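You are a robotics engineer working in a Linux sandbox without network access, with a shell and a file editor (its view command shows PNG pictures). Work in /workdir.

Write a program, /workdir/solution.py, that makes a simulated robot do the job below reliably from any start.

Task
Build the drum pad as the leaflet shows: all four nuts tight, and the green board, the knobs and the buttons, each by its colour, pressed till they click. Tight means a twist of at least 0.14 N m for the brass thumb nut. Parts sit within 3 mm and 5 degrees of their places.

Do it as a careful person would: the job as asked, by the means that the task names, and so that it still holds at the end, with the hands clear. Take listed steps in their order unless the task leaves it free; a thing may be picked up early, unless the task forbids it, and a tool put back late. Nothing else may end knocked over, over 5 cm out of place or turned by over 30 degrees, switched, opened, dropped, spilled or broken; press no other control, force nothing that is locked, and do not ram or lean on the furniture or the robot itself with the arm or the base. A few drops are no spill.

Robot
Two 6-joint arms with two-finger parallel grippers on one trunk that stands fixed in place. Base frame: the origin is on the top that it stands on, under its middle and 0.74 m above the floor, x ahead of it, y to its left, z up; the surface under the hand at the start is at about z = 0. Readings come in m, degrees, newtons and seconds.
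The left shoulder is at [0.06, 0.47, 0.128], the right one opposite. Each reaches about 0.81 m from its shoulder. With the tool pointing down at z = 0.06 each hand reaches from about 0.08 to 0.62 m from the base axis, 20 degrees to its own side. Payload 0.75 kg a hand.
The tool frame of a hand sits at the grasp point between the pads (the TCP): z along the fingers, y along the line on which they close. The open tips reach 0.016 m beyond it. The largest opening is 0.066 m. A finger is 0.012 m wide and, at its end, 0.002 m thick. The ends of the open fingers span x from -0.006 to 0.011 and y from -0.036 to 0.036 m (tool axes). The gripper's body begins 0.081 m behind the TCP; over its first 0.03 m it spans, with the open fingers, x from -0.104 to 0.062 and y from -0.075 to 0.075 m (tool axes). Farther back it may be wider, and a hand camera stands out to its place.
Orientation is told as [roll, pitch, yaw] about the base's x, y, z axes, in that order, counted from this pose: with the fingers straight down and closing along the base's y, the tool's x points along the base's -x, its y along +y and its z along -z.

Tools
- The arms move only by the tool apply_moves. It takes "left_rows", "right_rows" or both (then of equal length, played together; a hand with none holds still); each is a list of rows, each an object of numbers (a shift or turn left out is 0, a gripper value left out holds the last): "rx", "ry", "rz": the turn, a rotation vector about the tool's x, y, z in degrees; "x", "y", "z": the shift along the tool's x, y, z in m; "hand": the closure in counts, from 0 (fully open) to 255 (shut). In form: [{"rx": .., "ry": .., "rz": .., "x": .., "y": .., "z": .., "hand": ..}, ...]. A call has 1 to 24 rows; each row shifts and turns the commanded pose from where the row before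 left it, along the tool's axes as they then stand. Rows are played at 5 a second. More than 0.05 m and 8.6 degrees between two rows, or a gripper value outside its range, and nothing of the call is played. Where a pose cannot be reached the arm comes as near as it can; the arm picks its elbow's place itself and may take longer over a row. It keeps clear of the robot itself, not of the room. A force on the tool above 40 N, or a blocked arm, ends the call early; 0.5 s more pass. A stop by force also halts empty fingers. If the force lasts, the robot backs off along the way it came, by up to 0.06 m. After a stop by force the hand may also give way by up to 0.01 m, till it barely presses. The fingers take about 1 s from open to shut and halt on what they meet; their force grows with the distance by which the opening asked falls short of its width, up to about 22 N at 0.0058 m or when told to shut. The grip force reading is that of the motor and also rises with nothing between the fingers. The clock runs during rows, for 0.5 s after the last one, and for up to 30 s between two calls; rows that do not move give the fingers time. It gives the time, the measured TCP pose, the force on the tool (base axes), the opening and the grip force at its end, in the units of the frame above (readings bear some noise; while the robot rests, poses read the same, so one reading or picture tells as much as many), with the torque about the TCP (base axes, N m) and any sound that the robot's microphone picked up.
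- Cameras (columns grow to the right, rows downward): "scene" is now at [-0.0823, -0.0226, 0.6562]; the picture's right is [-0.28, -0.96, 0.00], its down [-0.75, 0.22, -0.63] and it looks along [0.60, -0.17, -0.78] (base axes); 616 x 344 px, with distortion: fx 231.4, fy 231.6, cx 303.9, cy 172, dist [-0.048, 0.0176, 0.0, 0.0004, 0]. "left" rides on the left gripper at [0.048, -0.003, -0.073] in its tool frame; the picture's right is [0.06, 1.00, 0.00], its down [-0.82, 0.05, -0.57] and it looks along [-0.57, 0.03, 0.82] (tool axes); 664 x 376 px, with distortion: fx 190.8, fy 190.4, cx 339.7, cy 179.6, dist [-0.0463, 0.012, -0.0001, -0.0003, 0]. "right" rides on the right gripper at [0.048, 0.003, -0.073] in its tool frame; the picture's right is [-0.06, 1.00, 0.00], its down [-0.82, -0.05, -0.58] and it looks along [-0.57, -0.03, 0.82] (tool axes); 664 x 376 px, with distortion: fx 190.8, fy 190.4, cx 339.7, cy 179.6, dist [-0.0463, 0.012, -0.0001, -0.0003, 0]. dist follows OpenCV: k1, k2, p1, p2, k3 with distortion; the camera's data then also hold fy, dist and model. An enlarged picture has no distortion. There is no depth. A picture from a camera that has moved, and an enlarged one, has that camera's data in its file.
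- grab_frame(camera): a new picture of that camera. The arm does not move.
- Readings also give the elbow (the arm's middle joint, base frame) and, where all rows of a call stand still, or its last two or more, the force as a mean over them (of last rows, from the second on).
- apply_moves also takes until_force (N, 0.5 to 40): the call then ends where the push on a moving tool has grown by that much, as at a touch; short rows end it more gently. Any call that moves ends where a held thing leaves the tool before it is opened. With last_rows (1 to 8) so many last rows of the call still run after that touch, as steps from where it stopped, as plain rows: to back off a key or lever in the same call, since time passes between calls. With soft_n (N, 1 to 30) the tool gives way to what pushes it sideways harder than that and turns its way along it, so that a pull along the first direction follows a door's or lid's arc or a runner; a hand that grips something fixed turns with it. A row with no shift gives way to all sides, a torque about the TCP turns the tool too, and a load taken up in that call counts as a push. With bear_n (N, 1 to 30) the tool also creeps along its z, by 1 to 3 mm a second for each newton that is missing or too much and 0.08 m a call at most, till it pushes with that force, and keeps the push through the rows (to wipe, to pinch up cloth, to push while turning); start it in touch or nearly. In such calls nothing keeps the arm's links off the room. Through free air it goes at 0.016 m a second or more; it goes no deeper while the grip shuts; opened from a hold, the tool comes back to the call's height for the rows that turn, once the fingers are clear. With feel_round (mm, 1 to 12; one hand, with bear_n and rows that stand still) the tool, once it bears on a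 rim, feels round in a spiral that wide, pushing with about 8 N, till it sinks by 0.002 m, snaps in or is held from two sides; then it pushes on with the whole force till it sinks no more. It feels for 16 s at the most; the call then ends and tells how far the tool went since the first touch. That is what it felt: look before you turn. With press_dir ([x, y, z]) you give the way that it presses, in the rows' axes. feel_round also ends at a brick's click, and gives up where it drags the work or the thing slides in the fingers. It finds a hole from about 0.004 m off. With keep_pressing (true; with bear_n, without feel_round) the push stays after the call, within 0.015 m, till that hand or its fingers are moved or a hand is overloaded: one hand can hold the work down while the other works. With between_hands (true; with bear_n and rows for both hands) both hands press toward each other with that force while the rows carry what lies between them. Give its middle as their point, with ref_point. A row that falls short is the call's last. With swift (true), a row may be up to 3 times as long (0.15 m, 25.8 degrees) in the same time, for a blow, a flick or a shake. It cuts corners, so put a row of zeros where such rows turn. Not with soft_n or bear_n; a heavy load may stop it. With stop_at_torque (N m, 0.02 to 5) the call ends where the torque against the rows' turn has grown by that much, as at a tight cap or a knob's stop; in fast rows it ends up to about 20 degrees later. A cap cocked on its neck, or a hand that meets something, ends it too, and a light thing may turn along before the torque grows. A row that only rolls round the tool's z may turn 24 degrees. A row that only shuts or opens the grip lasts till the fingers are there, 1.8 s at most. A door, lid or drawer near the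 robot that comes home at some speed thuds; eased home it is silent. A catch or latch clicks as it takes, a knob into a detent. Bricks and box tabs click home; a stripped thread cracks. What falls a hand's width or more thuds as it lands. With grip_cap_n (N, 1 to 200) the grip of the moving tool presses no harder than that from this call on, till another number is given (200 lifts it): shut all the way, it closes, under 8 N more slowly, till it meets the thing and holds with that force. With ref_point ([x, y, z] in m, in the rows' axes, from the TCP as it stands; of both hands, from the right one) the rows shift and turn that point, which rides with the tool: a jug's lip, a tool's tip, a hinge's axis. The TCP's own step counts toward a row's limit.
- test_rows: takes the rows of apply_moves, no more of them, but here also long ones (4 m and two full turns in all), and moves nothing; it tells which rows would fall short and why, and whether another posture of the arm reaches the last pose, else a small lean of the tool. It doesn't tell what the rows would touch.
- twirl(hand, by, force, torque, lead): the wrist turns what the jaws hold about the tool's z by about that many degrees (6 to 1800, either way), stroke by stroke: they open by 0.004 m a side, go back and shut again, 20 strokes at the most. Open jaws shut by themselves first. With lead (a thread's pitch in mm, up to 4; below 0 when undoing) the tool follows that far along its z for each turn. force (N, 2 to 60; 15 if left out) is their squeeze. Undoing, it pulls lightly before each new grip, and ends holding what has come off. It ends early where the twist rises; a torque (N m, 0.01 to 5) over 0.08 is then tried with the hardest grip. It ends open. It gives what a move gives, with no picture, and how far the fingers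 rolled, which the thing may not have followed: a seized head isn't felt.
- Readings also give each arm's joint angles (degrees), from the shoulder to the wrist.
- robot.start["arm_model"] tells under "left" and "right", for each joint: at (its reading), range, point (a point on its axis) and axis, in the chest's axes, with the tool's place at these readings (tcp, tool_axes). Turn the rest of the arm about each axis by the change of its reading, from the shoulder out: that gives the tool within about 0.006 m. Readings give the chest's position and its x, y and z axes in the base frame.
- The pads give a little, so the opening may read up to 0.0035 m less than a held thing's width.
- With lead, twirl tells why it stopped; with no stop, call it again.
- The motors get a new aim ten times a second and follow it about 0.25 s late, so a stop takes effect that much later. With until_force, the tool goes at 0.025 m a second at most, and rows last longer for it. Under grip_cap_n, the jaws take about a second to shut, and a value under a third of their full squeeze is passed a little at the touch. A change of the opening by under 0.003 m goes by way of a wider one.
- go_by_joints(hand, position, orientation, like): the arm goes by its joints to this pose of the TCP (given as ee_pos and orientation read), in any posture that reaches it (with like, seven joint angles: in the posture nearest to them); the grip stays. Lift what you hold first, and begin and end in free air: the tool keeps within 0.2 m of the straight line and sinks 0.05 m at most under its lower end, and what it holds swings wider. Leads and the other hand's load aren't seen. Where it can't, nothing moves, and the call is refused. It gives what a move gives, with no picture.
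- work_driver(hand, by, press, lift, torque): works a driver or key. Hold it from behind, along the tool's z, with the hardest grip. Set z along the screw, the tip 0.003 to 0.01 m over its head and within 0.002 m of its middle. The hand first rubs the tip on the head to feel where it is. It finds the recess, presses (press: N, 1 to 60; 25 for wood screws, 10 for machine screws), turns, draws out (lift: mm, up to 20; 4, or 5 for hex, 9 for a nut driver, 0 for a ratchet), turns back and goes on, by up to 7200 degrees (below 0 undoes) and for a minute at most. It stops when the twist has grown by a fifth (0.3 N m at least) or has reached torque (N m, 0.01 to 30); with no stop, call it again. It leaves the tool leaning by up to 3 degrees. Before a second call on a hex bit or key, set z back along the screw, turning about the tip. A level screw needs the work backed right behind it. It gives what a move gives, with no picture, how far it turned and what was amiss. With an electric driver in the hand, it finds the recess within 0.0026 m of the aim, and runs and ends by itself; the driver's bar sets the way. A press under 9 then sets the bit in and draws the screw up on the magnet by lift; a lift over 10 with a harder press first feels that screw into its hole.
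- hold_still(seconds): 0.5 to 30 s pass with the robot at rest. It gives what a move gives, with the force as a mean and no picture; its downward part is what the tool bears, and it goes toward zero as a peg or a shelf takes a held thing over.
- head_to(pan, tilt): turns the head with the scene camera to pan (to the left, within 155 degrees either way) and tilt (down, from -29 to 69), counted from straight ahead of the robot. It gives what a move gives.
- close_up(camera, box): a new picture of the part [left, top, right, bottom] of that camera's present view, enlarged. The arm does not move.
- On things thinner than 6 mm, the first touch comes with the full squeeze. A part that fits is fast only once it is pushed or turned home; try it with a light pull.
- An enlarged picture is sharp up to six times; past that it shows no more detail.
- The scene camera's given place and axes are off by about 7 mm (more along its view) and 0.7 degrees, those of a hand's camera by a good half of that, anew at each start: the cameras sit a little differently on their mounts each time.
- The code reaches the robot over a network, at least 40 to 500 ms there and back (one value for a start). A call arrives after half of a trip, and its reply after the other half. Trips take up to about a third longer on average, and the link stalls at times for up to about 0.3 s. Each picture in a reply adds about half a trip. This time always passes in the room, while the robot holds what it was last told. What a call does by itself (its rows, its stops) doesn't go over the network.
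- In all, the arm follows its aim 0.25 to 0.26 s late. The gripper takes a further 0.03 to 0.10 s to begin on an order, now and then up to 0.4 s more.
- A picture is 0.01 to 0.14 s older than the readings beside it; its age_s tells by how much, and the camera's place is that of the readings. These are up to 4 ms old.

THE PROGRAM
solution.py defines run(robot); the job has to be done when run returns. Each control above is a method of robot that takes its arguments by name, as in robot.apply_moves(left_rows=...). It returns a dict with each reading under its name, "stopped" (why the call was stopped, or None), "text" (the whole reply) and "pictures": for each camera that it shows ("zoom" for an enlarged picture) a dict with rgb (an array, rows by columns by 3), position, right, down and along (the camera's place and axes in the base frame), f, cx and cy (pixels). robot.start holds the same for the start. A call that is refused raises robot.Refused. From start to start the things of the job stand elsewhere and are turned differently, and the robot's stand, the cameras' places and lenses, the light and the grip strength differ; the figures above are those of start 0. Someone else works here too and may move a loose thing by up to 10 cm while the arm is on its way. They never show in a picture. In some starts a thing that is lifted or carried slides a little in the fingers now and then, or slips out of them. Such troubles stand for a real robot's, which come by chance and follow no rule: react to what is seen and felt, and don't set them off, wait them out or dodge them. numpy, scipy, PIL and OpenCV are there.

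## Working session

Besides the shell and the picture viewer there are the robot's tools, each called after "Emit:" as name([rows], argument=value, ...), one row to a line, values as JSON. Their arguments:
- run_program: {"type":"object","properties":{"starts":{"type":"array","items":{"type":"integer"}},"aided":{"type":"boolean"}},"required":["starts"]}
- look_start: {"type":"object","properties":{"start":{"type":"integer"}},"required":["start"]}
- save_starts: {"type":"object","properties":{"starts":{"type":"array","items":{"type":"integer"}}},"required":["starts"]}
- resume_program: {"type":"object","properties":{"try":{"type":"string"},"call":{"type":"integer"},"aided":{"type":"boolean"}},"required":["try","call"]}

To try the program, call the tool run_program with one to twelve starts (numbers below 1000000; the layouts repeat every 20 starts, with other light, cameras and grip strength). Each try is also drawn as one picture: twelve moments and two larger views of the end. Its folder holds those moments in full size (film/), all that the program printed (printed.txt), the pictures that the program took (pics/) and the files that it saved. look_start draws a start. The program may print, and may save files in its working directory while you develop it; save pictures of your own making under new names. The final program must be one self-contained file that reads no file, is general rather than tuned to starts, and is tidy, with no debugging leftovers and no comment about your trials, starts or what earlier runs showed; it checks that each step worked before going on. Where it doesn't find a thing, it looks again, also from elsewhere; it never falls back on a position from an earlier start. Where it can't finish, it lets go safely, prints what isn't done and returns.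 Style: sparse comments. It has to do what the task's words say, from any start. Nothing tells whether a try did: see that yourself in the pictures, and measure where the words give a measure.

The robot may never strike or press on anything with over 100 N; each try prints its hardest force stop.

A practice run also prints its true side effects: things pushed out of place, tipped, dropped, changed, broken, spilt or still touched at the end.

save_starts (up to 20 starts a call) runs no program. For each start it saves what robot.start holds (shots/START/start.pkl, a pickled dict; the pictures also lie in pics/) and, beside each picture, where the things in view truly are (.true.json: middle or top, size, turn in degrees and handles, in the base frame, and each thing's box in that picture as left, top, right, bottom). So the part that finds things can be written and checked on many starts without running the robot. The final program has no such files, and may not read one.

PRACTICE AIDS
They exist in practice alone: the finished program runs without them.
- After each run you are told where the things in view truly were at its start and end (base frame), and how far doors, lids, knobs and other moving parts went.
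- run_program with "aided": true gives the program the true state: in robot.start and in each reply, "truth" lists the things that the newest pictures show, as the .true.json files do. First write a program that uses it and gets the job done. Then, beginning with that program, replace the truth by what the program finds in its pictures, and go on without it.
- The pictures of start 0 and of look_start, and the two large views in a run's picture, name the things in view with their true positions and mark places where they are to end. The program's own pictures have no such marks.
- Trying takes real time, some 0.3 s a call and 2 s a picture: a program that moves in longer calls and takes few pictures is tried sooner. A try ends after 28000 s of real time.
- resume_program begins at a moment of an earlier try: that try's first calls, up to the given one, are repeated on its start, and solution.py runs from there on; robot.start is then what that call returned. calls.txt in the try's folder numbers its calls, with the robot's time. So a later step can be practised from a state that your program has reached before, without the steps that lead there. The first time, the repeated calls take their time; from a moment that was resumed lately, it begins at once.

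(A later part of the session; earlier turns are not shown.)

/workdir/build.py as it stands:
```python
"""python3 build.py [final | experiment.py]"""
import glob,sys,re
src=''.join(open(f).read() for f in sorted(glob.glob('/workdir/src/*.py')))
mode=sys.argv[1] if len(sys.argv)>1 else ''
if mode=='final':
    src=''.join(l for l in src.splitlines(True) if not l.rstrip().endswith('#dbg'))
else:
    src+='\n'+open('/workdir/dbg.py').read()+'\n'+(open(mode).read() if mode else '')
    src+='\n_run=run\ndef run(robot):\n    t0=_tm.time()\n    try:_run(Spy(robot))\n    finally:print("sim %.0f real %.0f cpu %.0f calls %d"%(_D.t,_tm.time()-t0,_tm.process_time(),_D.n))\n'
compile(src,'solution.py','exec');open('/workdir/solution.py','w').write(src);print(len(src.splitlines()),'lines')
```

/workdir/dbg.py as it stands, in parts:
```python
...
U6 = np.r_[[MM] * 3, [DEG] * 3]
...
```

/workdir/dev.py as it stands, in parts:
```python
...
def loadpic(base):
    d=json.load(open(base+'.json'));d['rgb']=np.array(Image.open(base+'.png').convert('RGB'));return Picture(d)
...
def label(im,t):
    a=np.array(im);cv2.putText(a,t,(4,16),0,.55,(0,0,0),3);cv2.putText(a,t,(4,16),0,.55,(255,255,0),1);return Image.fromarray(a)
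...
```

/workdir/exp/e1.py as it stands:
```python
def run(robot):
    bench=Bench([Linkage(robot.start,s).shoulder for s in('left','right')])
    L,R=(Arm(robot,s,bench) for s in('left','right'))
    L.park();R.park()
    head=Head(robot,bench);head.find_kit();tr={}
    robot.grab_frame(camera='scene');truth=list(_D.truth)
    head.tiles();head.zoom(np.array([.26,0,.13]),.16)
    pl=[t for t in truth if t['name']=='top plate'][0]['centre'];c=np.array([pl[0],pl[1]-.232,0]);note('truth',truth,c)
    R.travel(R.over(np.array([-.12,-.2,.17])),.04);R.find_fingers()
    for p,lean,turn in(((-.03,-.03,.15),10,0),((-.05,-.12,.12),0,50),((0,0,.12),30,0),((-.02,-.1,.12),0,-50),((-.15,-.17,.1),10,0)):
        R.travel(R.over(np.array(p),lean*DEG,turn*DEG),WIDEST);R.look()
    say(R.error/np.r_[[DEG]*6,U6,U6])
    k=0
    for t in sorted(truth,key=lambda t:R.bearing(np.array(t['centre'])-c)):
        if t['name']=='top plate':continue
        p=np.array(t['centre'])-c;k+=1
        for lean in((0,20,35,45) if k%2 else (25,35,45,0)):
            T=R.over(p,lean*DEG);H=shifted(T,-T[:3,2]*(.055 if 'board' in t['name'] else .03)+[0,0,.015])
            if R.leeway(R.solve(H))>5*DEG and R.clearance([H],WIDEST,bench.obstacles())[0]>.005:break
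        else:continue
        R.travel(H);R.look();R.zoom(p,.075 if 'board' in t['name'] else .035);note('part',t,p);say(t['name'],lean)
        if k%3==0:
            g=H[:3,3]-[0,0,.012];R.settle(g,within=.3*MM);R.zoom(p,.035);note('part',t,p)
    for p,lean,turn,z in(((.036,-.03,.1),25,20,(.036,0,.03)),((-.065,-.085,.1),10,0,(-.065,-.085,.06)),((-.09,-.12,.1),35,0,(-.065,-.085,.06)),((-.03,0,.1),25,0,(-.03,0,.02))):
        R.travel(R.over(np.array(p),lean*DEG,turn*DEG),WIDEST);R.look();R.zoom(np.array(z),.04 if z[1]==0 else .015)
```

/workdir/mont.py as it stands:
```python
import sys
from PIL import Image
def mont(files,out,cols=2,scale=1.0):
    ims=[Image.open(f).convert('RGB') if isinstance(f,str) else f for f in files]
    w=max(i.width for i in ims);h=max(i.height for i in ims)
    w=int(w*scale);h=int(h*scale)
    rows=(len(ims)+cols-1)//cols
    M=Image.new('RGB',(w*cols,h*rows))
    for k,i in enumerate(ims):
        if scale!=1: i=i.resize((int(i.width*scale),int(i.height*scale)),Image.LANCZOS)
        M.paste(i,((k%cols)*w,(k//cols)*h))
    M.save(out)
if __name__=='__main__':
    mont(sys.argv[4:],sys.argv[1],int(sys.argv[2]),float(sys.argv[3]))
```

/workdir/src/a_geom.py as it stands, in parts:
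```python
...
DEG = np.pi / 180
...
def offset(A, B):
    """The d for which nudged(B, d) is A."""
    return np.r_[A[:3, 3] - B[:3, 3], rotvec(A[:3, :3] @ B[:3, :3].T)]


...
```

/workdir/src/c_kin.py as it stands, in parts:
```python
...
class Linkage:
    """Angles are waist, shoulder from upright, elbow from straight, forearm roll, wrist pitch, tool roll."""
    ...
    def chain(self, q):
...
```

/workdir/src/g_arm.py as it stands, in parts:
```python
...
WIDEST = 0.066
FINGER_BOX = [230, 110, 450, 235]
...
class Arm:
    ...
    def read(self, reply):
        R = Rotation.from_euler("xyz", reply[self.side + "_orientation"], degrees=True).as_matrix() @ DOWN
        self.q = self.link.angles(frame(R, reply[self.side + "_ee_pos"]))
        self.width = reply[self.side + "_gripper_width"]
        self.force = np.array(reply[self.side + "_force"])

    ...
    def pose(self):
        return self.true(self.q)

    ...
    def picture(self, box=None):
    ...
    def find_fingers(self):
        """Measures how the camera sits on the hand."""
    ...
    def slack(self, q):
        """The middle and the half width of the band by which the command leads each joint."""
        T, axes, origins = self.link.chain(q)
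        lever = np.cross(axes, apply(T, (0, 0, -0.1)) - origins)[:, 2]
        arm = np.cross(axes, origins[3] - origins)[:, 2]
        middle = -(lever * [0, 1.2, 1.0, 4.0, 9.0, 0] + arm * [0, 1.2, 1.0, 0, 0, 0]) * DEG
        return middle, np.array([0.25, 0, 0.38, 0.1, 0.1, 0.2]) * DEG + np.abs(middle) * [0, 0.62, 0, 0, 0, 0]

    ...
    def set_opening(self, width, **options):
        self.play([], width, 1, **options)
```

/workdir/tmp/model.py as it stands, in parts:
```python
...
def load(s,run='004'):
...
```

View /workdir/runs/008_start17/film.png

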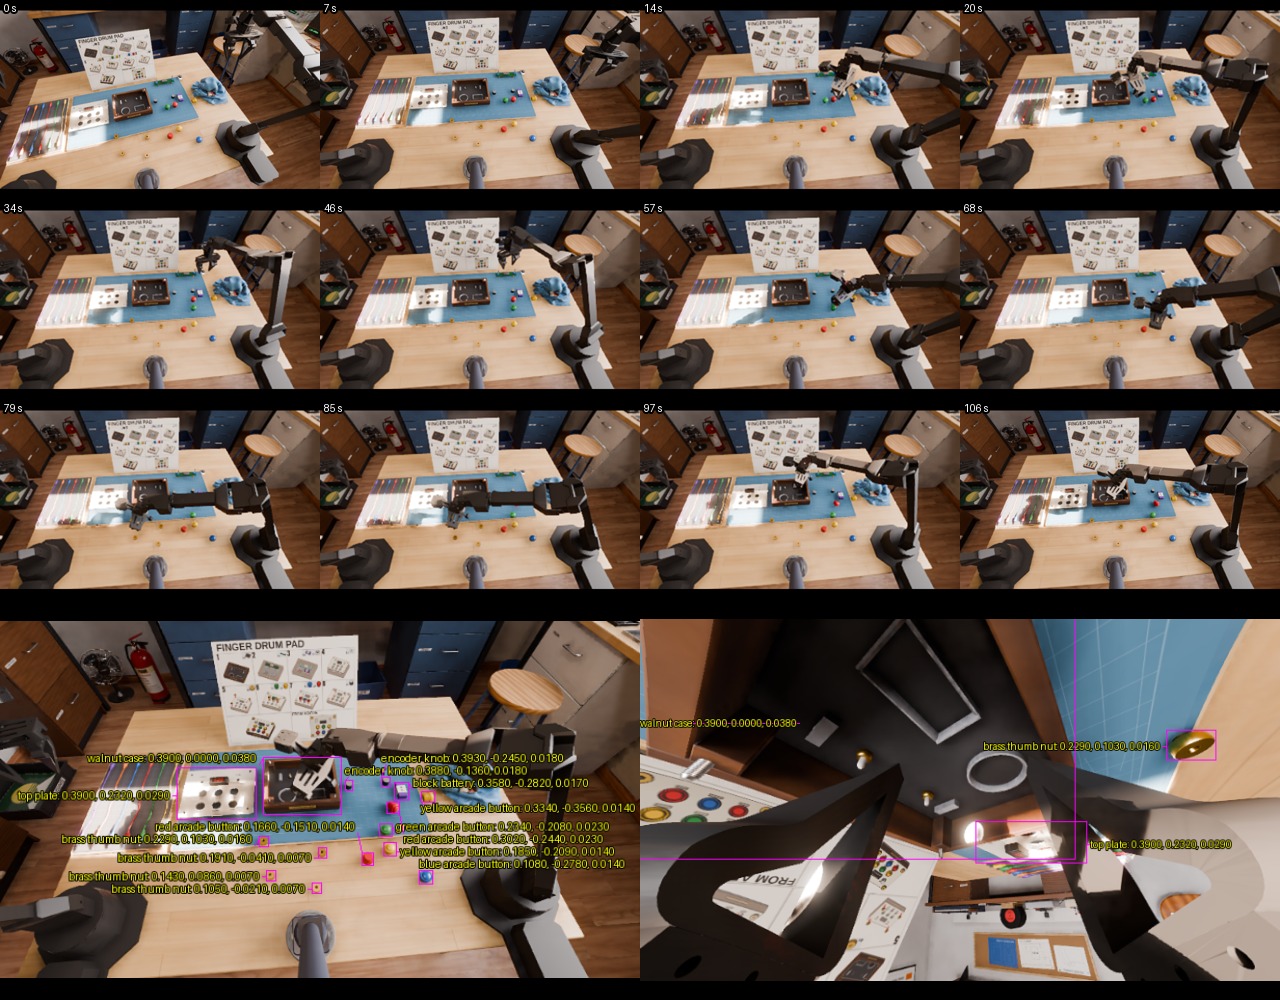

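```bash
cd /workdir; cat >> dev.py <<'E'
exec(open('/workdir/dbg.py').read())
def entries(run):
    f=open(f'/workdir/runs/{run}/log.pkl','rb');out=[]
    while True:
        try:out.append(pickle.load(f))
        except Exception:return out
class Log:
    def __init__(s,run):
        s.run=run;s.E=entries(run);s.start=s.E[0][2]
        files=[f[:-4] for f in sorted(glob.glob(f'/workdir/runs/{run}/pics/*.png'),key=lambda f:int(os.path.basename(f).split('_')[0]))]
        ns=[e[0] for e in s.E if e[1]=='call' and e[2] in('grab_frame','close_up')]
        files=[f for f in files if not os.path.basename(f).startswith('000_')]
        s.files=dict(zip(ns,files[len(files)-len(ns):] if len(files)>len(ns) else files));s.meta={e[0]:e[2] for e in s.E if e[1]=='pic'}
        s.calls={e[0]:e[2:] for e in s.E if e[1]=='call'}
        pl=[t for t in s.start.get('truth') or [] if t['name']=='top plate']
        s.c=np.array([pl[0]['centre'][0],pl[0]['centre'][1]-.232,0]) if pl else None
    def pic(s,n):
        P=loadpic(s.files[n]);m=s.meta.get(n);P.n=n;P.run=s.run;P.truth=s.calls[n][2].get('truth');P.meta=m
        if m:
            P.cam=m['cam']
            if m['hidden'] is not None:P.hidden=cv2.imdecode(m['hidden'],0)>0
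        return P
    def of(s,k):return [(e[0],)+e[2:] for e in s.E if e[1]==k]
def img(P,g=.8):return label(Image.fromarray((255*(P.rgb/255.)**g).astype(np.uint8)),str(getattr(P,'n','')))
E
cat > tmp/slack.py <<'E'
import sys;sys.path.insert(0,'/workdir')
from dev import *
from scipy.optimize import least_squares
rows=[]
for r in sys.argv[1:]:
    L=Log(os.path.basename(r));K={s:Linkage(L.start,s) for s in('left','right')}
    for n,f in L.of('follow'):
        if not f['tracked']:continue
        T,axes,origins=K[f['side']].chain(f['q'])
        lev=lambda p:np.cross(axes,p-origins)[:,2]
        rows.append((f['qc']-f['q'],f['way'],lev(T[:3,3])-lev(origins[3]),lev(origins[3])-lev(origins[2]),lev(origins[2])-lev(origins[1]),f['q']-f['goal'],offset(K[f['side']].pose(f['q']),K[f['side']].pose(f['goal']))/U6))
lead,way,hand,fore,upper,err,cerr=map(np.array,zip(*rows));lead/=DEG
print(len(lead),'err',np.median(abs(err),0)/DEG*1.48,'cart',np.median(abs(cerr),0)*1.48,np.percentile(abs(cerr),95,axis=0))
for j in range(6):
    F={0:[],1:[hand,fore,upper],2:[hand,fore],3:[hand],4:[hand],5:[]}[j];F=np.array([f[:,j] for f in F]).reshape(-1,len(lead)).T
    def res(x):
        m=F@x[3:];return lead[:,j]-m-x[0]-way[:,j]*(x[1]+x[2]*abs(m))
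    o=least_squares(res,np.r_[0,.2,.3,np.full(F.shape[1],2.)],loss='soft_l1',f_scale=.05);print(j,o.x,'rms',np.std(o.fun).round(3),np.median(abs(o.fun)).round(3))
E
python3 tmp/slack.py 008_start17
cat > tmp/v.py <<'E'
import sys;sys.path.insert(0,'/workdir')
from dev import *
L=Log(sys.argv[1]);cols=int(sys.argv[2]);sc=float(sys.argv[3]);ns=[]
for a in sys.argv[4:]:
    if '-' in a:
        lo,hi=map(int,a.rstrip('z').split('-'));ns+=[n for n in L.files if lo<=n<=hi and (not a.endswith('z') or L.calls[n][0]=='close_up')]
    else:ns.append(int(a))
mont([img(L.pic(n)) for n in ns],'/workdir/tmp/a.png',cols,sc)
E
python3 tmp/v.py 008_start17 5 .58 10-18 29-100z
```

```text
26 err [0.14 2.55 1.62 0.18 0.47 0.4 ] cart [ 5.11 10.45 30.71  3.69  3.01  0.28] [ 8.26 11.78 32.98  4.19  3.22  0.42]
0 [0.06 0.23 0.3 ] rms 0.14 0.075
1 [ 0.87 -0.26  0.53  2.26  4.63  3.77] rms 0.144 0.107
2 [-0.54  0.39  0.46 -2.31  0.33] rms 0.23 0.104
3 [ 0.01  0.06 -1.36 12.77] rms 0.235 0.082
4 [ 0.04  0.07 -0.03  4.42] rms 0.187 0.106
5 [0.08 0.05 0.3 ] rms 0.393 0.204
```

View /workdir/tmp/a.png

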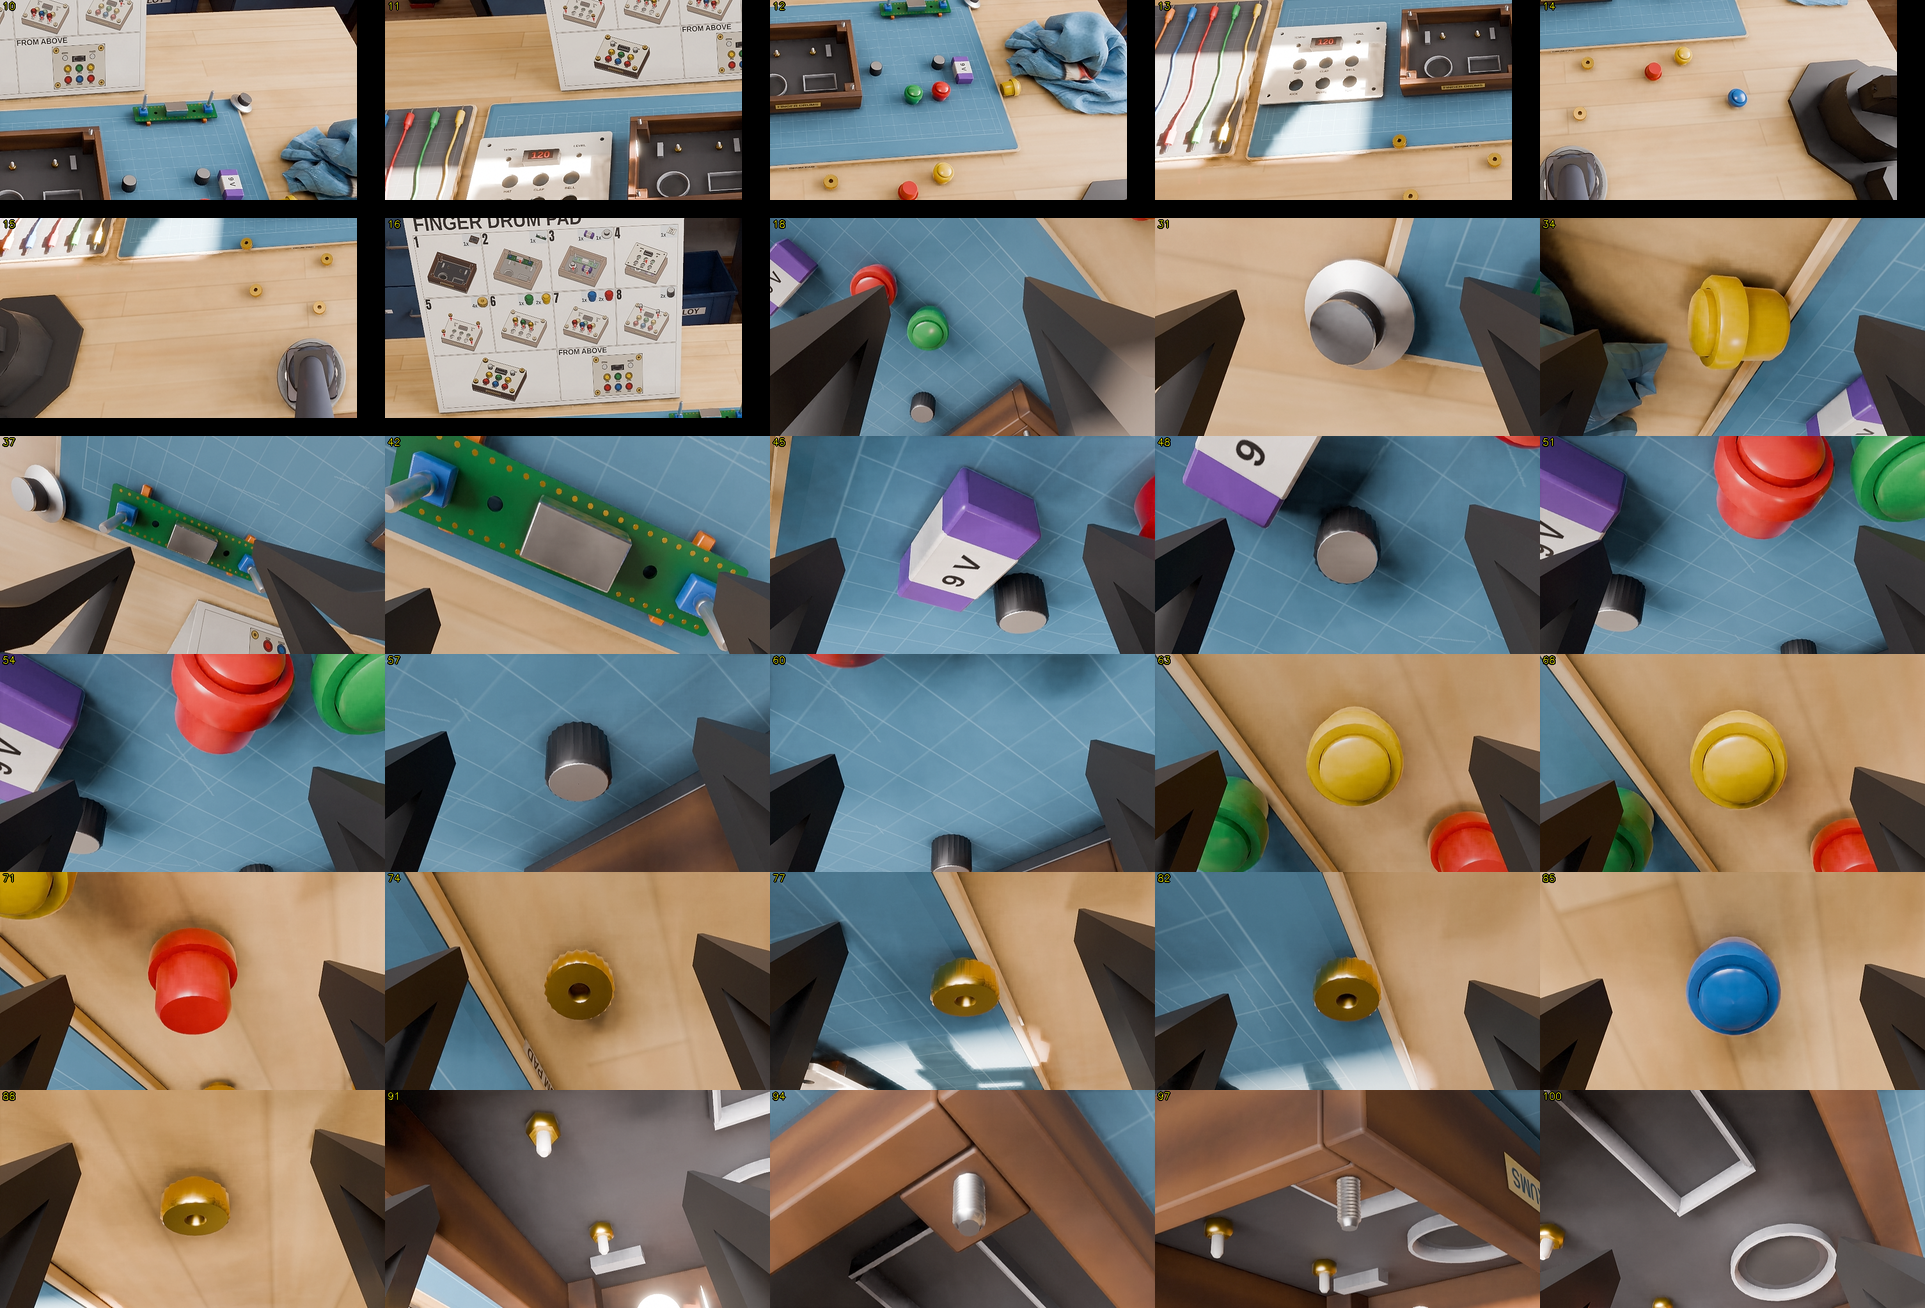

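```bash
cd /workdir; sed -i 's/middle = -(lever \* \[0, 1.2, 1.0, 4.0, 9.0, 0\] + arm \* \[0, 1.2, 1.0, 0, 0, 0\]) \* DEG/middle = (lever * [0, 1.2, 1.0, 4.0, 9.0, 0] + arm * [0, 1.2, 1.0, 0, 0, 0]) * DEG/' src/g_arm.py
python3 - <<'E'
s=open('/workdir/exp/e1.py').read()
s=s.replace("np.array([-.12,-.2,.17])),.04);R.find_fingers()","np.array([-.12,-.2,.17])),.03);R.picture(FINGER_BOX);R.set_opening(WIDEST);R.find_fingers()")
s=s.replace("((-.15,-.17,.1),10,0))","((-.02,-.1,.12),0,-110),((-.05,-.1,.1),5,0))")
s=s.replace("(.055 if 'board' in t['name'] else .03)+[0,0,.015])","(.045 if 'board' in t['name'] else .02)+[0,0,.06-p[2]])")
s=s.replace("if k%3==0:","if k%3==0 or t['tilt']>10:")
open('/workdir/exp/e1.py','w').write(s)
E
python3 build.py exp/e1.py
```

```text
1002 lines
```

Emit:
run_program(starts=[16,12,6,5,9,18], aided=true)

```text
start 16: the program ran to its end; ended at 130 s after 117 calls; force stops 0; side effects: none; picture: runs/009_start16/film.png
truly, at the start (base frame, m): block battery middle [0.265, -0.304, 0.017], turned 27.0 degrees; small loudspeaker middle [0.519, -0.027, 0.017], turned 52.0 degrees; top plate middle [0.39, 0.232, 0.029], turned -90.0 degrees; encoder board middle [0.515, -0.286, 0.037], turned -88.0 degrees; brass thumb nut middle [0.231, 0.07, 0.016], turned -57.0 degrees; brass thumb nut middle [0.179, 0.11, 0.007], turned 168.0 degrees; brass thumb nut middle [0.207, -0.021, 0.011], turned -89.0 degrees; brass thumb nut middle [0.208, -0.141, 0.011], turned -87.0 degrees; yellow arcade button middle [0.13, -0.226, 0.014], turned 101.0 degrees; green arcade button middle [0.335, -0.186, 0.023], turned 24.0 degrees; yellow arcade button middle [0.329, -0.301, 0.023], turned -90.0 degrees; red arcade button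 middle [0.293, -0.254, 0.023], turned -90.0 degrees; blue arcade button middle [0.282, -0.393, 0.014], turned -51.0 degrees; red arcade button middle [0.182, -0.21, 0.014], turned -172.0 degrees; encoder knob middle [0.393, -0.175, 0.018], turned -90.0 degrees; encoder knob middle [0.403, -0.211, 0.018], turned 114.0 degrees
truly, at the end (base frame, m): block battery middle [0.265, -0.304, 0.017], turned 27.0 degrees; small loudspeaker middle [0.519, -0.027, 0.017], turned 52.0 degrees; top plate middle [0.39, 0.232, 0.029], turned -90.0 degrees; brass thumb nut middle [0.231, 0.07, 0.016], turned -57.0 degrees; brass thumb nut middle [0.179, 0.11, 0.007], turned 168.0 degrees; brass thumb nut middle [0.207, -0.021, 0.011], turned -89.0 degrees; brass thumb nut middle [0.208, -0.141, 0.011], turned -87.0 degrees; yellow arcade button middle [0.13, -0.226, 0.014], turned 101.0 degrees; green arcade button middle [0.335, -0.186, 0.023], turned 24.0 degrees; yellow arcade button middle [0.329, -0.301, 0.023], turned -90.0 degrees; red arcade button middle [0.293, -0.254, 0.023], turned -90.0 degrees; blue arcade button middle [0.282, -0.393, 0.014], turned -51.0 degrees; red arcade button middle [0.182, -0.21, 0.014], turned -172.0 degrees; encoder knob middle [0.452, -0.156, 0.018], turned -80.0 degrees; encoder knob middle [0.403, -0.211, 0.018], turned 114.0 degrees; walnut case middle [0.39, 0.0, 0.038], turned -90.0 degrees
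sim 129 real 223 cpu 3 calls 117

start 12: the program ran to its end; ended at 137 s after 117 calls; force stops 0; side effects: none; picture: runs/009_start12/film.png
truly, at the start (base frame, m): block battery middle [0.411, -0.189, 0.017], turned -77.0 degrees; small loudspeaker middle [0.405, -0.088, 0.017], turned -91.0 degrees; top plate middle [0.34, 0.282, 0.029], turned -90.0 degrees; encoder board middle [0.475, -0.18, 0.038], turned -90.0 degrees; brass thumb nut middle [0.139, 0.127, 0.007], turned 55.0 degrees; brass thumb nut middle [0.141, -0.018, 0.007], turned 27.0 degrees; brass thumb nut middle [0.195, 0.005, 0.016], turned 5.0 degrees; brass thumb nut middle [0.227, -0.06, 0.016], turned 56.0 degrees; yellow arcade button middle [0.114, -0.21, 0.014], turned -119.0 degrees; green arcade button middle [0.281, -0.095, 0.023], turned -17.0 degrees; yellow arcade button middle [0.252, -0.23, 0.023], turned -66.0 degrees; red arcade button middle [0.279, -0.183, 0.023], turned -90.0 degrees; blue arcade button middle [0.229, -0.333, 0.014], turned 125.0 degrees; red arcade button middle [0.182, -0.085, 0.023], turned -89.0 degrees; encoder knob middle [0.343, -0.125, 0.018], turned -90.0 degrees; encoder knob middle [0.324, -0.186, 0.018], turned -173.0 degrees
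truly, at the end (base frame, m): block battery middle [0.411, -0.189, 0.017], turned -77.0 degrees; small loudspeaker middle [0.405, -0.088, 0.017], turned -91.0 degrees; top plate middle [0.34, 0.282, 0.029], turned -90.0 degrees; encoder board middle [0.475, -0.18, 0.038], turned -90.0 degrees; brass thumb nut middle [0.139, 0.127, 0.007], turned 55.0 degrees; brass thumb nut middle [0.141, -0.018, 0.007], turned 27.0 degrees; brass thumb nut middle [0.195, 0.005, 0.016], turned 5.0 degrees; brass thumb nut middle [0.227, -0.06, 0.016], turned 56.0 degrees; yellow arcade button middle [0.114, -0.21, 0.014], turned -119.0 degrees; green arcade button middle [0.281, -0.095, 0.023], turned -17.0 degrees; yellow arcade button middle [0.252, -0.23, 0.023], turned -66.0 degrees; red arcade button middle [0.279, -0.183, 0.023], turned -90.0 degrees; blue arcade button middle [0.229, -0.333, 0.014], turned 125.0 degrees; red arcade button middle [0.182, -0.085, 0.023], turned -89.0 degrees; encoder knob middle [0.343, -0.125, 0.018], turned -90.0 degrees; encoder knob middle [0.324, -0.186, 0.018], turned -173.0 degrees
sim 136 real 216 cpu 3 calls 117

start 6: the program ran to its end; ended at 112 s after 116 calls; force stops 0; side effects: none; picture: runs/009_start6/film.png
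truly, at the start (base frame, m): block battery middle [0.337, -0.262, 0.017], turned -9.0 degrees; small loudspeaker middle [0.414, -0.104, 0.017], turned 171.0 degrees; top plate middle [0.34, 0.282, 0.029], turned -90.0 degrees; encoder board middle [0.475, -0.18, 0.038], turned -90.0 degrees; brass thumb nut middle [0.192, 0.14, 0.016], turned 96.0 degrees; brass thumb nut middle [0.157, 0.091, 0.011], turned -93.0 degrees; brass thumb nut middle [0.101, 0.035, 0.007], turned -19.0 degrees; brass thumb nut middle [0.14, -0.08, 0.007], turned -170.0 degrees; yellow arcade button middle [0.175, -0.202, 0.023], turned -33.0 degrees; green arcade button middle [0.279, -0.115, 0.023], turned -90.0 degrees; yellow arcade button middle [0.279, -0.251, 0.023], turned -90.0 degrees; red arcade button middle [0.296, -0.183, 0.023], turned 68.0 degrees; blue arcade button middle [0.256, -0.373, 0.014], turned -179.0 degrees; red arcade button middle [0.116, -0.165, 0.014], turned -36.0 degrees; encoder knob middle [0.348, -0.144, 0.018], turned 130.0 degrees; encoder knob middle [0.355, -0.188, 0.018], turned 3.0 degrees
truly, at the end (base frame, m): block battery middle [0.337, -0.262, 0.017], turned -9.0 degrees; small loudspeaker middle [0.414, -0.104, 0.017], turned 171.0 degrees; top plate middle [0.34, 0.282, 0.029], turned -90.0 degrees; brass thumb nut middle [0.192, 0.14, 0.016], turned 96.0 degrees; brass thumb nut middle [0.157, 0.091, 0.011], turned -93.0 degrees; brass thumb nut middle [0.101, 0.035, 0.007], turned -19.0 degrees; brass thumb nut middle [0.14, -0.08, 0.007], turned -170.0 degrees; yellow arcade button middle [0.175, -0.202, 0.023], turned -33.0 degrees; green arcade button middle [0.279, -0.115, 0.023], turned -90.0 degrees; yellow arcade button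 middle [0.279, -0.251, 0.023], turned -90.0 degrees; red arcade button middle [0.296, -0.183, 0.023], turned 68.0 degrees; blue arcade button middle [0.254, -0.373, 0.014], turned -179.0 degrees; red arcade button middle [0.116, -0.165, 0.014], turned -36.0 degrees; encoder knob middle [0.348, -0.144, 0.018], turned 130.0 degrees; encoder knob middle [0.355, -0.188, 0.018], turned 3.0 degrees; walnut case middle [0.34, 0.05, 0.038], turned -90.0 degrees
sim 111 real 292 cpu 3 calls 116

start 5: the program ran to its end; ended at 147 s after 113 calls; force stops 0; side effects: none; picture: runs/009_start5/film.png
truly, at the start (base frame, m): block battery middle [0.523, -0.263, 0.012], turned -89.0 degrees; small loudspeaker middle [0.407, -0.223, 0.017], turned -20.0 degrees; top plate middle [0.34, 0.282, 0.029], turned -90.0 degrees; encoder board middle [0.475, -0.18, 0.038], turned -90.0 degrees; brass thumb nut middle [0.181, 0.139, 0.016], turned 113.0 degrees; brass thumb nut middle [0.195, 0.092, 0.016], turned -163.0 degrees; brass thumb nut middle [0.107, 0.024, 0.007], turned -12.0 degrees; brass thumb nut middle [0.155, -0.116, 0.007], turned -41.0 degrees; yellow arcade button middle [0.175, -0.185, 0.023], turned -4.0 degrees; green arcade button middle [0.279, -0.115, 0.023], turned -90.0 degrees; yellow arcade button middle [0.265, -0.259, 0.023], turned -60.0 degrees; red arcade button middle [0.28, -0.171, 0.023], turned -169.0 degrees; blue arcade button middle [0.116, -0.225, 0.014], turned 83.0 degrees; red arcade button middle [0.215, -0.115, 0.023], turned -90.0 degrees; encoder knob middle [0.343, -0.125, 0.018], turned -90.0 degrees; encoder knob middle [0.34, -0.213, 0.018], turned -26.0 degrees
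truly, at the end (base frame, m): small loudspeaker middle [0.407, -0.223, 0.017], turned -20.0 degrees; top plate middle [0.34, 0.282, 0.029], turned -90.0 degrees; brass thumb nut middle [0.181, 0.139, 0.016], turned 113.0 degrees; brass thumb nut middle [0.195, 0.092, 0.016], turned -163.0 degrees; brass thumb nut middle [0.107, 0.024, 0.007], turned -12.0 degrees; brass thumb nut middle [0.155, -0.116, 0.007], turned -41.0 degrees; yellow arcade button middle [0.175, -0.185, 0.023], turned -4.0 degrees; green arcade button middle [0.279, -0.115, 0.023], turned -90.0 degrees; yellow arcade button middle [0.265, -0.259, 0.023], turned -60.0 degrees; red arcade button middle [0.28, -0.171, 0.023], turned -169.0 degrees; blue arcade button middle [0.116, -0.225, 0.014], turned 83.0 degrees; red arcade button middle [0.215, -0.115, 0.023], turned -90.0 degrees; encoder knob middle [0.343, -0.125, 0.018], turned -90.0 degrees; encoder knob middle [0.34, -0.213, 0.018], turned -26.0 degrees; walnut case middle [0.34, 0.05, 0.038], turned -90.0 degrees; drum pad project board middle [0.34, 0.05, 0.011], turned -90.0 degrees
sim 146 real 237 cpu 3 calls 113

start 9: the program crashed; ended at 91 s after 93 calls; force stops 0; side effects: none; picture: runs/009_start9/film.png
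truly, at the start (base frame, m): block battery middle [0.599, -0.213, 0.008], turned 75.0 degrees; small loudspeaker middle [0.337, -0.271, 0.017], turned 5.0 degrees; top plate middle [0.34, 0.282, 0.029], turned -90.0 degrees; encoder board middle [0.449, -0.184, 0.035], turned 67.0 degrees; brass thumb nut middle [0.155, 0.166, 0.007], turned 97.0 degrees; brass thumb nut middle [0.174, 0.072, 0.016], turned 127.0 degrees; brass thumb nut middle [0.15, -0.001, 0.011], turned -97.0 degrees; brass thumb nut middle [0.144, -0.089, 0.007], turned -118.0 degrees; yellow arcade button middle [0.044, -0.199, 0.014], turned -61.0 degrees; green arcade button middle [0.281, -0.129, 0.023], turned 28.0 degrees; yellow arcade button middle [0.279, -0.251, 0.023], turned -90.0 degrees; red arcade button middle [0.236, -0.215, 0.023], turned 177.0 degrees; blue arcade button middle [0.06, -0.283, 0.014], turned -122.0 degrees; red arcade button middle [0.11, -0.192, 0.014], turned 38.0 degrees; encoder knob middle [0.351, -0.111, 0.018], turned 36.0 degrees; encoder knob middle [0.324, -0.192, 0.018], turned 35.0 degrees
truly, at the end (base frame, m): block battery middle [0.599, -0.213, 0.008], turned 75.0 degrees; small loudspeaker middle [0.337, -0.271, 0.017], turned 5.0 degrees; top plate middle [0.34, 0.282, 0.029], turned -90.0 degrees; encoder board middle [0.449, -0.184, 0.035], turned 67.0 degrees; brass thumb nut middle [0.155, 0.166, 0.007], turned 97.0 degrees; brass thumb nut middle [0.174, 0.072, 0.016], turned 127.0 degrees; brass thumb nut middle [0.15, -0.001, 0.011], turned -97.0 degrees; brass thumb nut middle [0.144, -0.089, 0.007], turned -118.0 degrees; yellow arcade button middle [0.044, -0.199, 0.014], turned -61.0 degrees; green arcade button middle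 [0.281, -0.129, 0.023], turned 28.0 degrees; blue arcade button middle [0.06, -0.283, 0.014], turned -122.0 degrees; red arcade button middle [0.11, -0.192, 0.014], turned 38.0 degrees; encoder knob middle [0.351, -0.111, 0.018], turned 36.0 degrees; encoder knob middle [0.324, -0.192, 0.018], turned 35.0 degrees; walnut case middle [0.34, 0.05, 0.038], turned -90.0 degrees; blue patch lead middle [0.345, 0.548, 0.012]
sim 91 real 168 cpu 3 calls 93
Traceback (most recent call last):
  File "solution.py", line 1001, in run
    try:_run(Spy(robot))
        ~~~~^^^^^^^^^^^^
  File "solution.py", line 992, in run
    R.travel(H);R.look();R.zoom(p,.075 if 'board' in t['name'] else .035);note('part',t,p);say(t['name'],lean)
    ~~~~~~~~^^^
  File "solution.py", line 863, in travel
    self.follow(self.route(self.solve(T), max(self.width, width or 0)), width)
                ~~~~~~~~~~^^^^^^^^^^^^^^^^^^^^^^^^^^^^^^^^^^^^^^^^^^^^
  File "solution.py", line 842, in route
    raise Trouble("the %s arm has no clear way" % self.side)
<run_path>.Trouble: the right arm has no clear way

start 18: the program ran to its end; ended at 113 s after 119 calls; force stops 0; side effects: none; picture: runs/009_start18/film.png
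truly, at the start (base frame, m): block battery middle [0.47, -0.102, 0.017], turned 87.0 degrees; small loudspeaker middle [0.466, -0.001, 0.017], turned -24.0 degrees; top plate middle [0.34, 0.232, 0.029], turned -90.0 degrees; encoder board middle [0.475, -0.23, 0.038], turned -90.0 degrees; brass thumb nut middle [0.099, 0.089, 0.007], turned -127.0 degrees; brass thumb nut middle [0.144, 0.073, 0.007], turned -156.0 degrees; brass thumb nut middle [0.148, -0.019, 0.007], turned -175.0 degrees; brass thumb nut middle [0.177, -0.082, 0.016], turned 139.0 degrees; yellow arcade button middle [0.118, -0.223, 0.014], turned 98.0 degrees; green arcade button middle [0.25, -0.163, 0.023], turned -105.0 degrees; yellow arcade button middle [0.279, -0.301, 0.023], turned -90.0 degrees; red arcade button middle [0.304, -0.254, 0.023], turned -126.0 degrees; blue arcade button middle [0.122, -0.285, 0.014], turned 153.0 degrees; red arcade button middle [0.118, -0.133, 0.014], turned 9.0 degrees; encoder knob middle [0.344, -0.134, 0.018], turned 21.0 degrees; encoder knob middle [0.351, -0.232, 0.018], turned 13.0 degrees
truly, at the end (base frame, m): block battery middle [0.485, -0.129, 0.017], turned 93.0 degrees; small loudspeaker middle [0.466, -0.001, 0.017], turned -24.0 degrees; top plate middle [0.34, 0.232, 0.029], turned -90.0 degrees; brass thumb nut middle [0.099, 0.089, 0.007], turned -127.0 degrees; brass thumb nut middle [0.144, 0.073, 0.007], turned -156.0 degrees; brass thumb nut middle [0.148, -0.019, 0.007], turned -175.0 degrees; brass thumb nut middle [0.177, -0.082, 0.016], turned 139.0 degrees; yellow arcade button middle [0.118, -0.223, 0.014], turned 98.0 degrees; green arcade button middle [0.25, -0.163, 0.023], turned -105.0 degrees; yellow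 arcade button middle [0.279, -0.301, 0.023], turned -90.0 degrees; red arcade button middle [0.304, -0.254, 0.023], turned -126.0 degrees; blue arcade button middle [0.122, -0.285, 0.014], turned 153.0 degrees; red arcade button middle [0.118, -0.133, 0.014], turned 9.0 degrees; encoder knob middle [0.344, -0.134, 0.018], turned 21.0 degrees; encoder knob middle [0.351, -0.232, 0.018], turned 13.0 degrees; walnut case middle [0.34, 0.0, 0.038], turned -90.0 degrees
sim 113 real 203 cpu 3 calls 119
```

```bash
cd /workdir; python3 tmp/slack.py runs/009_*; for r in runs/009_*; do python3 tmp/slack.py $r | head -3| cut -c1-150; grep -h -e fingers -e '^[0-9]* [0-9]* \[' -e kit -e STOP -e '>' $r/say.txt; done; grep -h creep runs/009_start1[68]/say.txt | cut -d' ' -f1,5- | head -50
```

```text
159 err [0.14 0.21 0.24 0.16 0.24 0.32] cart [0.74 0.96 1.48 0.18 0.21 0.18] [2.18 2.07 2.46 0.42 0.4  0.43]
0 [-0.05  0.24  0.3 ] rms 0.166 0.084
1 [ 0.81 -0.29  0.53  1.93  4.69  2.61] rms 0.188 0.103
2 [-0.22  0.38  0.25  0.2   1.3 ] rms 0.273 0.154
3 [ 0.02  0.05 -0.51  5.66] rms 0.206 0.09
4 [0.05 0.11 0.4  2.14] rms 0.247 0.155
5 [-0.06  0.16  0.3 ] rms 0.326 0.21
28 err [0.16 0.23 0.23 0.15 0.17 0.39] cart [0.58 1.17 1.79 0.24 0.17 0.2 ] [3.69 1.78 2.08 0.39 0.4  0.42]
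0 [-0.03  0.22  0.3 ] rms 0.225 0.08
1 [ 0.22 -0.28  0.79  0.94  2.53  2.83] rms 0.113 0.072
8 8 kit 0.93 [345.0 60.0 0.0] [-0.6 -4.3 -7.0 0.2 0.2 0.4]
20 18 fingers right 0.85 [-2.3 -0.6 1.3 0.2 -0.1 0.0]
32 40 [0.7 -0.1 0.0 -0.6 -2.4 0.3 2.5 0.5 0.4 0.1 0.3 0.1 2.8 0.7 0.3 0.1 -0.1 0.0]
28 err [0.11 0.17 0.25 0.13 0.28 0.16] cart [0.47 0.57 1.52 0.16 0.23 0.14] [1.51 1.55 2.01 0.33 0.38 0.41]
0 [-0.05  0.2   0.3 ] rms 0.085 0.056
1 [ 0.79 -0.05  0.39  1.93  4.49  2.79] rms 0.117 0.067
8 7 kit 0.94 [395.0 5.0 0.0] [-6.5 0.5 10.5 -0.0 -0.3 0.3]
20 17 fingers right 0.86 [-2.2 2.4 -4.1 -0.1 -0.1 0.3]
32 38 [0.3 -0.2 -0.0 -0.3 -2.4 0.2 -11.1 5.8 0.1 -0.1 0.1 0.0 2.9 -0.7 -0.1 -0.1 -0.1 0.0]
27 err [0.14 0.21 0.23 0.25 0.21 0.4 ] cart [0.74 1.13 2.07 0.23 0.21 0.18] [2.14 2.02 2.9  0.44 0.33 0.5 ]
0 [-0.01  0.3   0.3 ] rms 0.144 0.089
1 [ 2.73 -1.84  0.68  5.07 11.23  2.13] rms 0.174 0.115
8 7 kit 0.94 [340.0 5.0 0.0] [-4.2 -1.4 0.2 0.4 0.2 -0.2]
20 14 fingers right 0.90 [-4.8 -3.4 1.3 0.1 -0.1 0.2]
32 33 [-0.5 -0.2 0.2 1.7 3.8 -2.3 9.9 -3.3 0.1 0.3 0.2 -0.1 3.0 1.1 -0.2 0.1 -0.4 -0.0]
27 err [0.12 0.19 0.2  0.14 0.28 0.28] cart [0.54 0.87 0.97 0.21 0.28 0.15] [1.29 1.68 1.92 0.38 0.39 0.36]
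0 [-0.06  0.24  0.3 ] rms 0.134 0.087
1 [ 0.75 -0.11  0.45  2.08  4.38  2.53] rms 0.164 0.079
8 8 kit 0.93 [340.0 50.0 0.0] [-4.4 1.5 8.4 -0.0 0.2 1.0]
20 21 fingers right 0.92 [-4.4 0.0 2.9 -0.1 0.1 0.2]
32 44 [1.8 0.1 0.2 -3.4 -0.4 1.0 6.6 1.8 -0.6 -0.3 -0.2 0.2 3.7 -0.3 -0.3 0.1 0.6 0.0]
27 err [0.2  0.18 0.35 0.19 0.27 0.41] cart [0.97 1.19 0.99 0.16 0.22 0.22] [2.46 2.51 2.86 0.27 0.38 0.35]
0 [-0.12  0.23  0.3 ] rms 0.159 0.094
1 [-0.11  0.38  0.22  0.63  1.85  2.99] rms 0.213 0.063
8 10 kit 0.93 [340.0 50.0 0.0] [-5.5 -2.0 4.9 0.0 0.5 0.3]
20 16 fingers right 0.95 [-0.5 2.9 -3.1 0.2 -0.1 -0.0]
32 36 [1.7 -0.1 0.0 -5.3 1.4 2.5 8.5 2.2 -0.0 -0.2 0.2 0.2 3.9 0.4 -0.1 0.2 0.0 0.0]
22 err [0.13 0.27 0.22 0.15 0.27 0.29] cart [1.09 0.85 1.58 0.19 0.14 0.15] [1.79 1.21 2.37 0.42 0.22 0.27]
0 [0.01 0.22 0.3 ] rms 0.147 0.075
1 [-0.37  0.25  0.58 -0.54  0.82  2.53] rms 0.178 0.149
8 7 kit 0.92 [340.0 55.0 0.0] [2.4 -3.0 -9.3 -0.2 0.0 0.2]
20 14 fingers right 0.95 [-1.8 -0.3 0.6 -0.1 0.1 0.2]
32 34 [0.5 0.0 -0.0 -0.9 2.2 0.0 12.2 4.2 -0.2 -0.1 0.1 0.1 4.5 0.6 -0.2 -0.2 0.4 0.0]
42 creep [-0.6 0.5 -13.5] miss [0.3 0.9 1.2]
43 creep [-0.3 -0.9 -1.2] miss [-0.5 0.2 -0.6]
44 creep [0.5 -0.2 0.6] miss [-0.8 -1.0 -1.0]
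45 creep [0.8 1.0 1.0] miss [-0.6 -0.4 -0.6]
56 creep [1.0 -0.5 -11.2] miss [0.7 2.2 1.7]
57 creep [-0.7 -2.2 -1.7] miss [0.3 -1.2 -0.5]
58 creep [-0.3 1.2 0.5] miss [-0.2 -0.6 -0.8]
59 creep [0.2 0.6 0.8] miss [-0.6 -0.2 -0.7]
70 creep [1.4 0.2 -12.3] miss [0.7 1.1 1.4]
71 creep [-0.7 -1.1 -1.4] miss [-0.1 -0.1 -0.1]
79 creep [3.5 -0.5 -11.8] miss [1.4 -0.1 0.6]
80 creep [-1.4 0.1 -0.6] miss [1.1 -0.5 -0.4]
81 creep [-1.1 0.5 0.4] miss [-0.2 -0.5 -0.2]
82 creep [0.2 0.5 0.2] miss [-0.2 -0.4 -0.3]
87 creep [1.4 -0.4 -12.0] miss [-0.4 2.1 1.7]
88 creep [0.4 -2.1 -1.7] miss [-0.5 -0.8 -1.1]
89 creep [0.5 0.8 1.1] miss [0.9 -1.4 -1.5]
90 creep [-0.9 1.4 1.5] miss [-0.2 -0.3 -1.1]
101 creep [1.3 0.3 -11.4] miss [-0.6 0.6 1.5]
102 creep [0.6 -0.6 -1.5] miss [0.7 0.7 0.9]
103 creep [-0.7 -0.7 -0.9] miss [0.7 -0.4 0.2]
104 creep [-0.7 0.4 -0.2] miss [-0.1 -0.2 -0.9]
42 creep [-1.6 1.4 -12.7] miss [2.1 1.5 3.0]
43 creep [-2.1 -1.5 -3.0] miss [-0.8 0.5 -0.9]
44 creep [0.8 -0.5 0.9] miss [-1.4 -0.5 -1.9]
45 creep [1.4 0.5 1.9] miss [-1.4 -0.2 -0.8]
56 creep [-1.4 -0.7 -11.3] miss [0.3 0.9 3.0]
57 creep [-0.3 -0.9 -3.0] miss [-0.1 1.1 1.5]
58 creep [0.1 -1.1 -1.5] miss [-1.5 0.5 -0.9]
59 creep [1.5 -0.5 0.9] miss [-0.9 -0.5 -1.4]
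70 creep [-1.9 -0.2 -10.8] miss [0.4 1.4 2.0]
71 creep [-0.4 -1.4 -2.0] miss [0.1 0.2 -0.0]
76 creep [-1.0 -5.0 -12.9] miss [0.1 -2.3 -0.0]
77 creep [-0.1 2.3 0.0] miss [0.4 -1.1 -0.5]
78 creep [-0.4 1.1 0.5] miss [0.4 -0.4 -0.4]
79 creep [-0.4 0.4 0.4] miss [-0.5 0.0 0.8]
84 creep [-2.2 0.1 -11.4] miss [0.5 1.5 1.8]
85 creep [-0.5 -1.5 -1.8] miss [-0.1 -0.3 -0.5]
86 creep [0.1 0.3 0.5] miss [-0.6 0.0 -0.8]
87 creep [0.6 -0.0 0.8] miss [-0.3 -0.3 -0.9]
92 creep [-2.1 -1.4 -12.2] miss [0.0 0.4 1.3]
93 creep [-0.0 -0.4 -1.3] miss [-0.1 -0.3 -0.2]
94 creep [0.1 0.3 0.2] miss [-0.2 -0.2 -0.2]
95 creep [0.2 0.2 0.2] miss [-0.1 0.2 -0.2]
100 creep [-1.9 -2.3 -13.9] miss [-0.5 -1.5 -0.7]
101 creep [0.5 1.5 0.7] miss [-0.3 -1.8 -1.1]
102 creep [0.3 1.8 1.1] miss [0.1 0.6 -0.3]
103 creep [-0.1 -0.6 0.3] miss [0.1 0.3 0.1]
```

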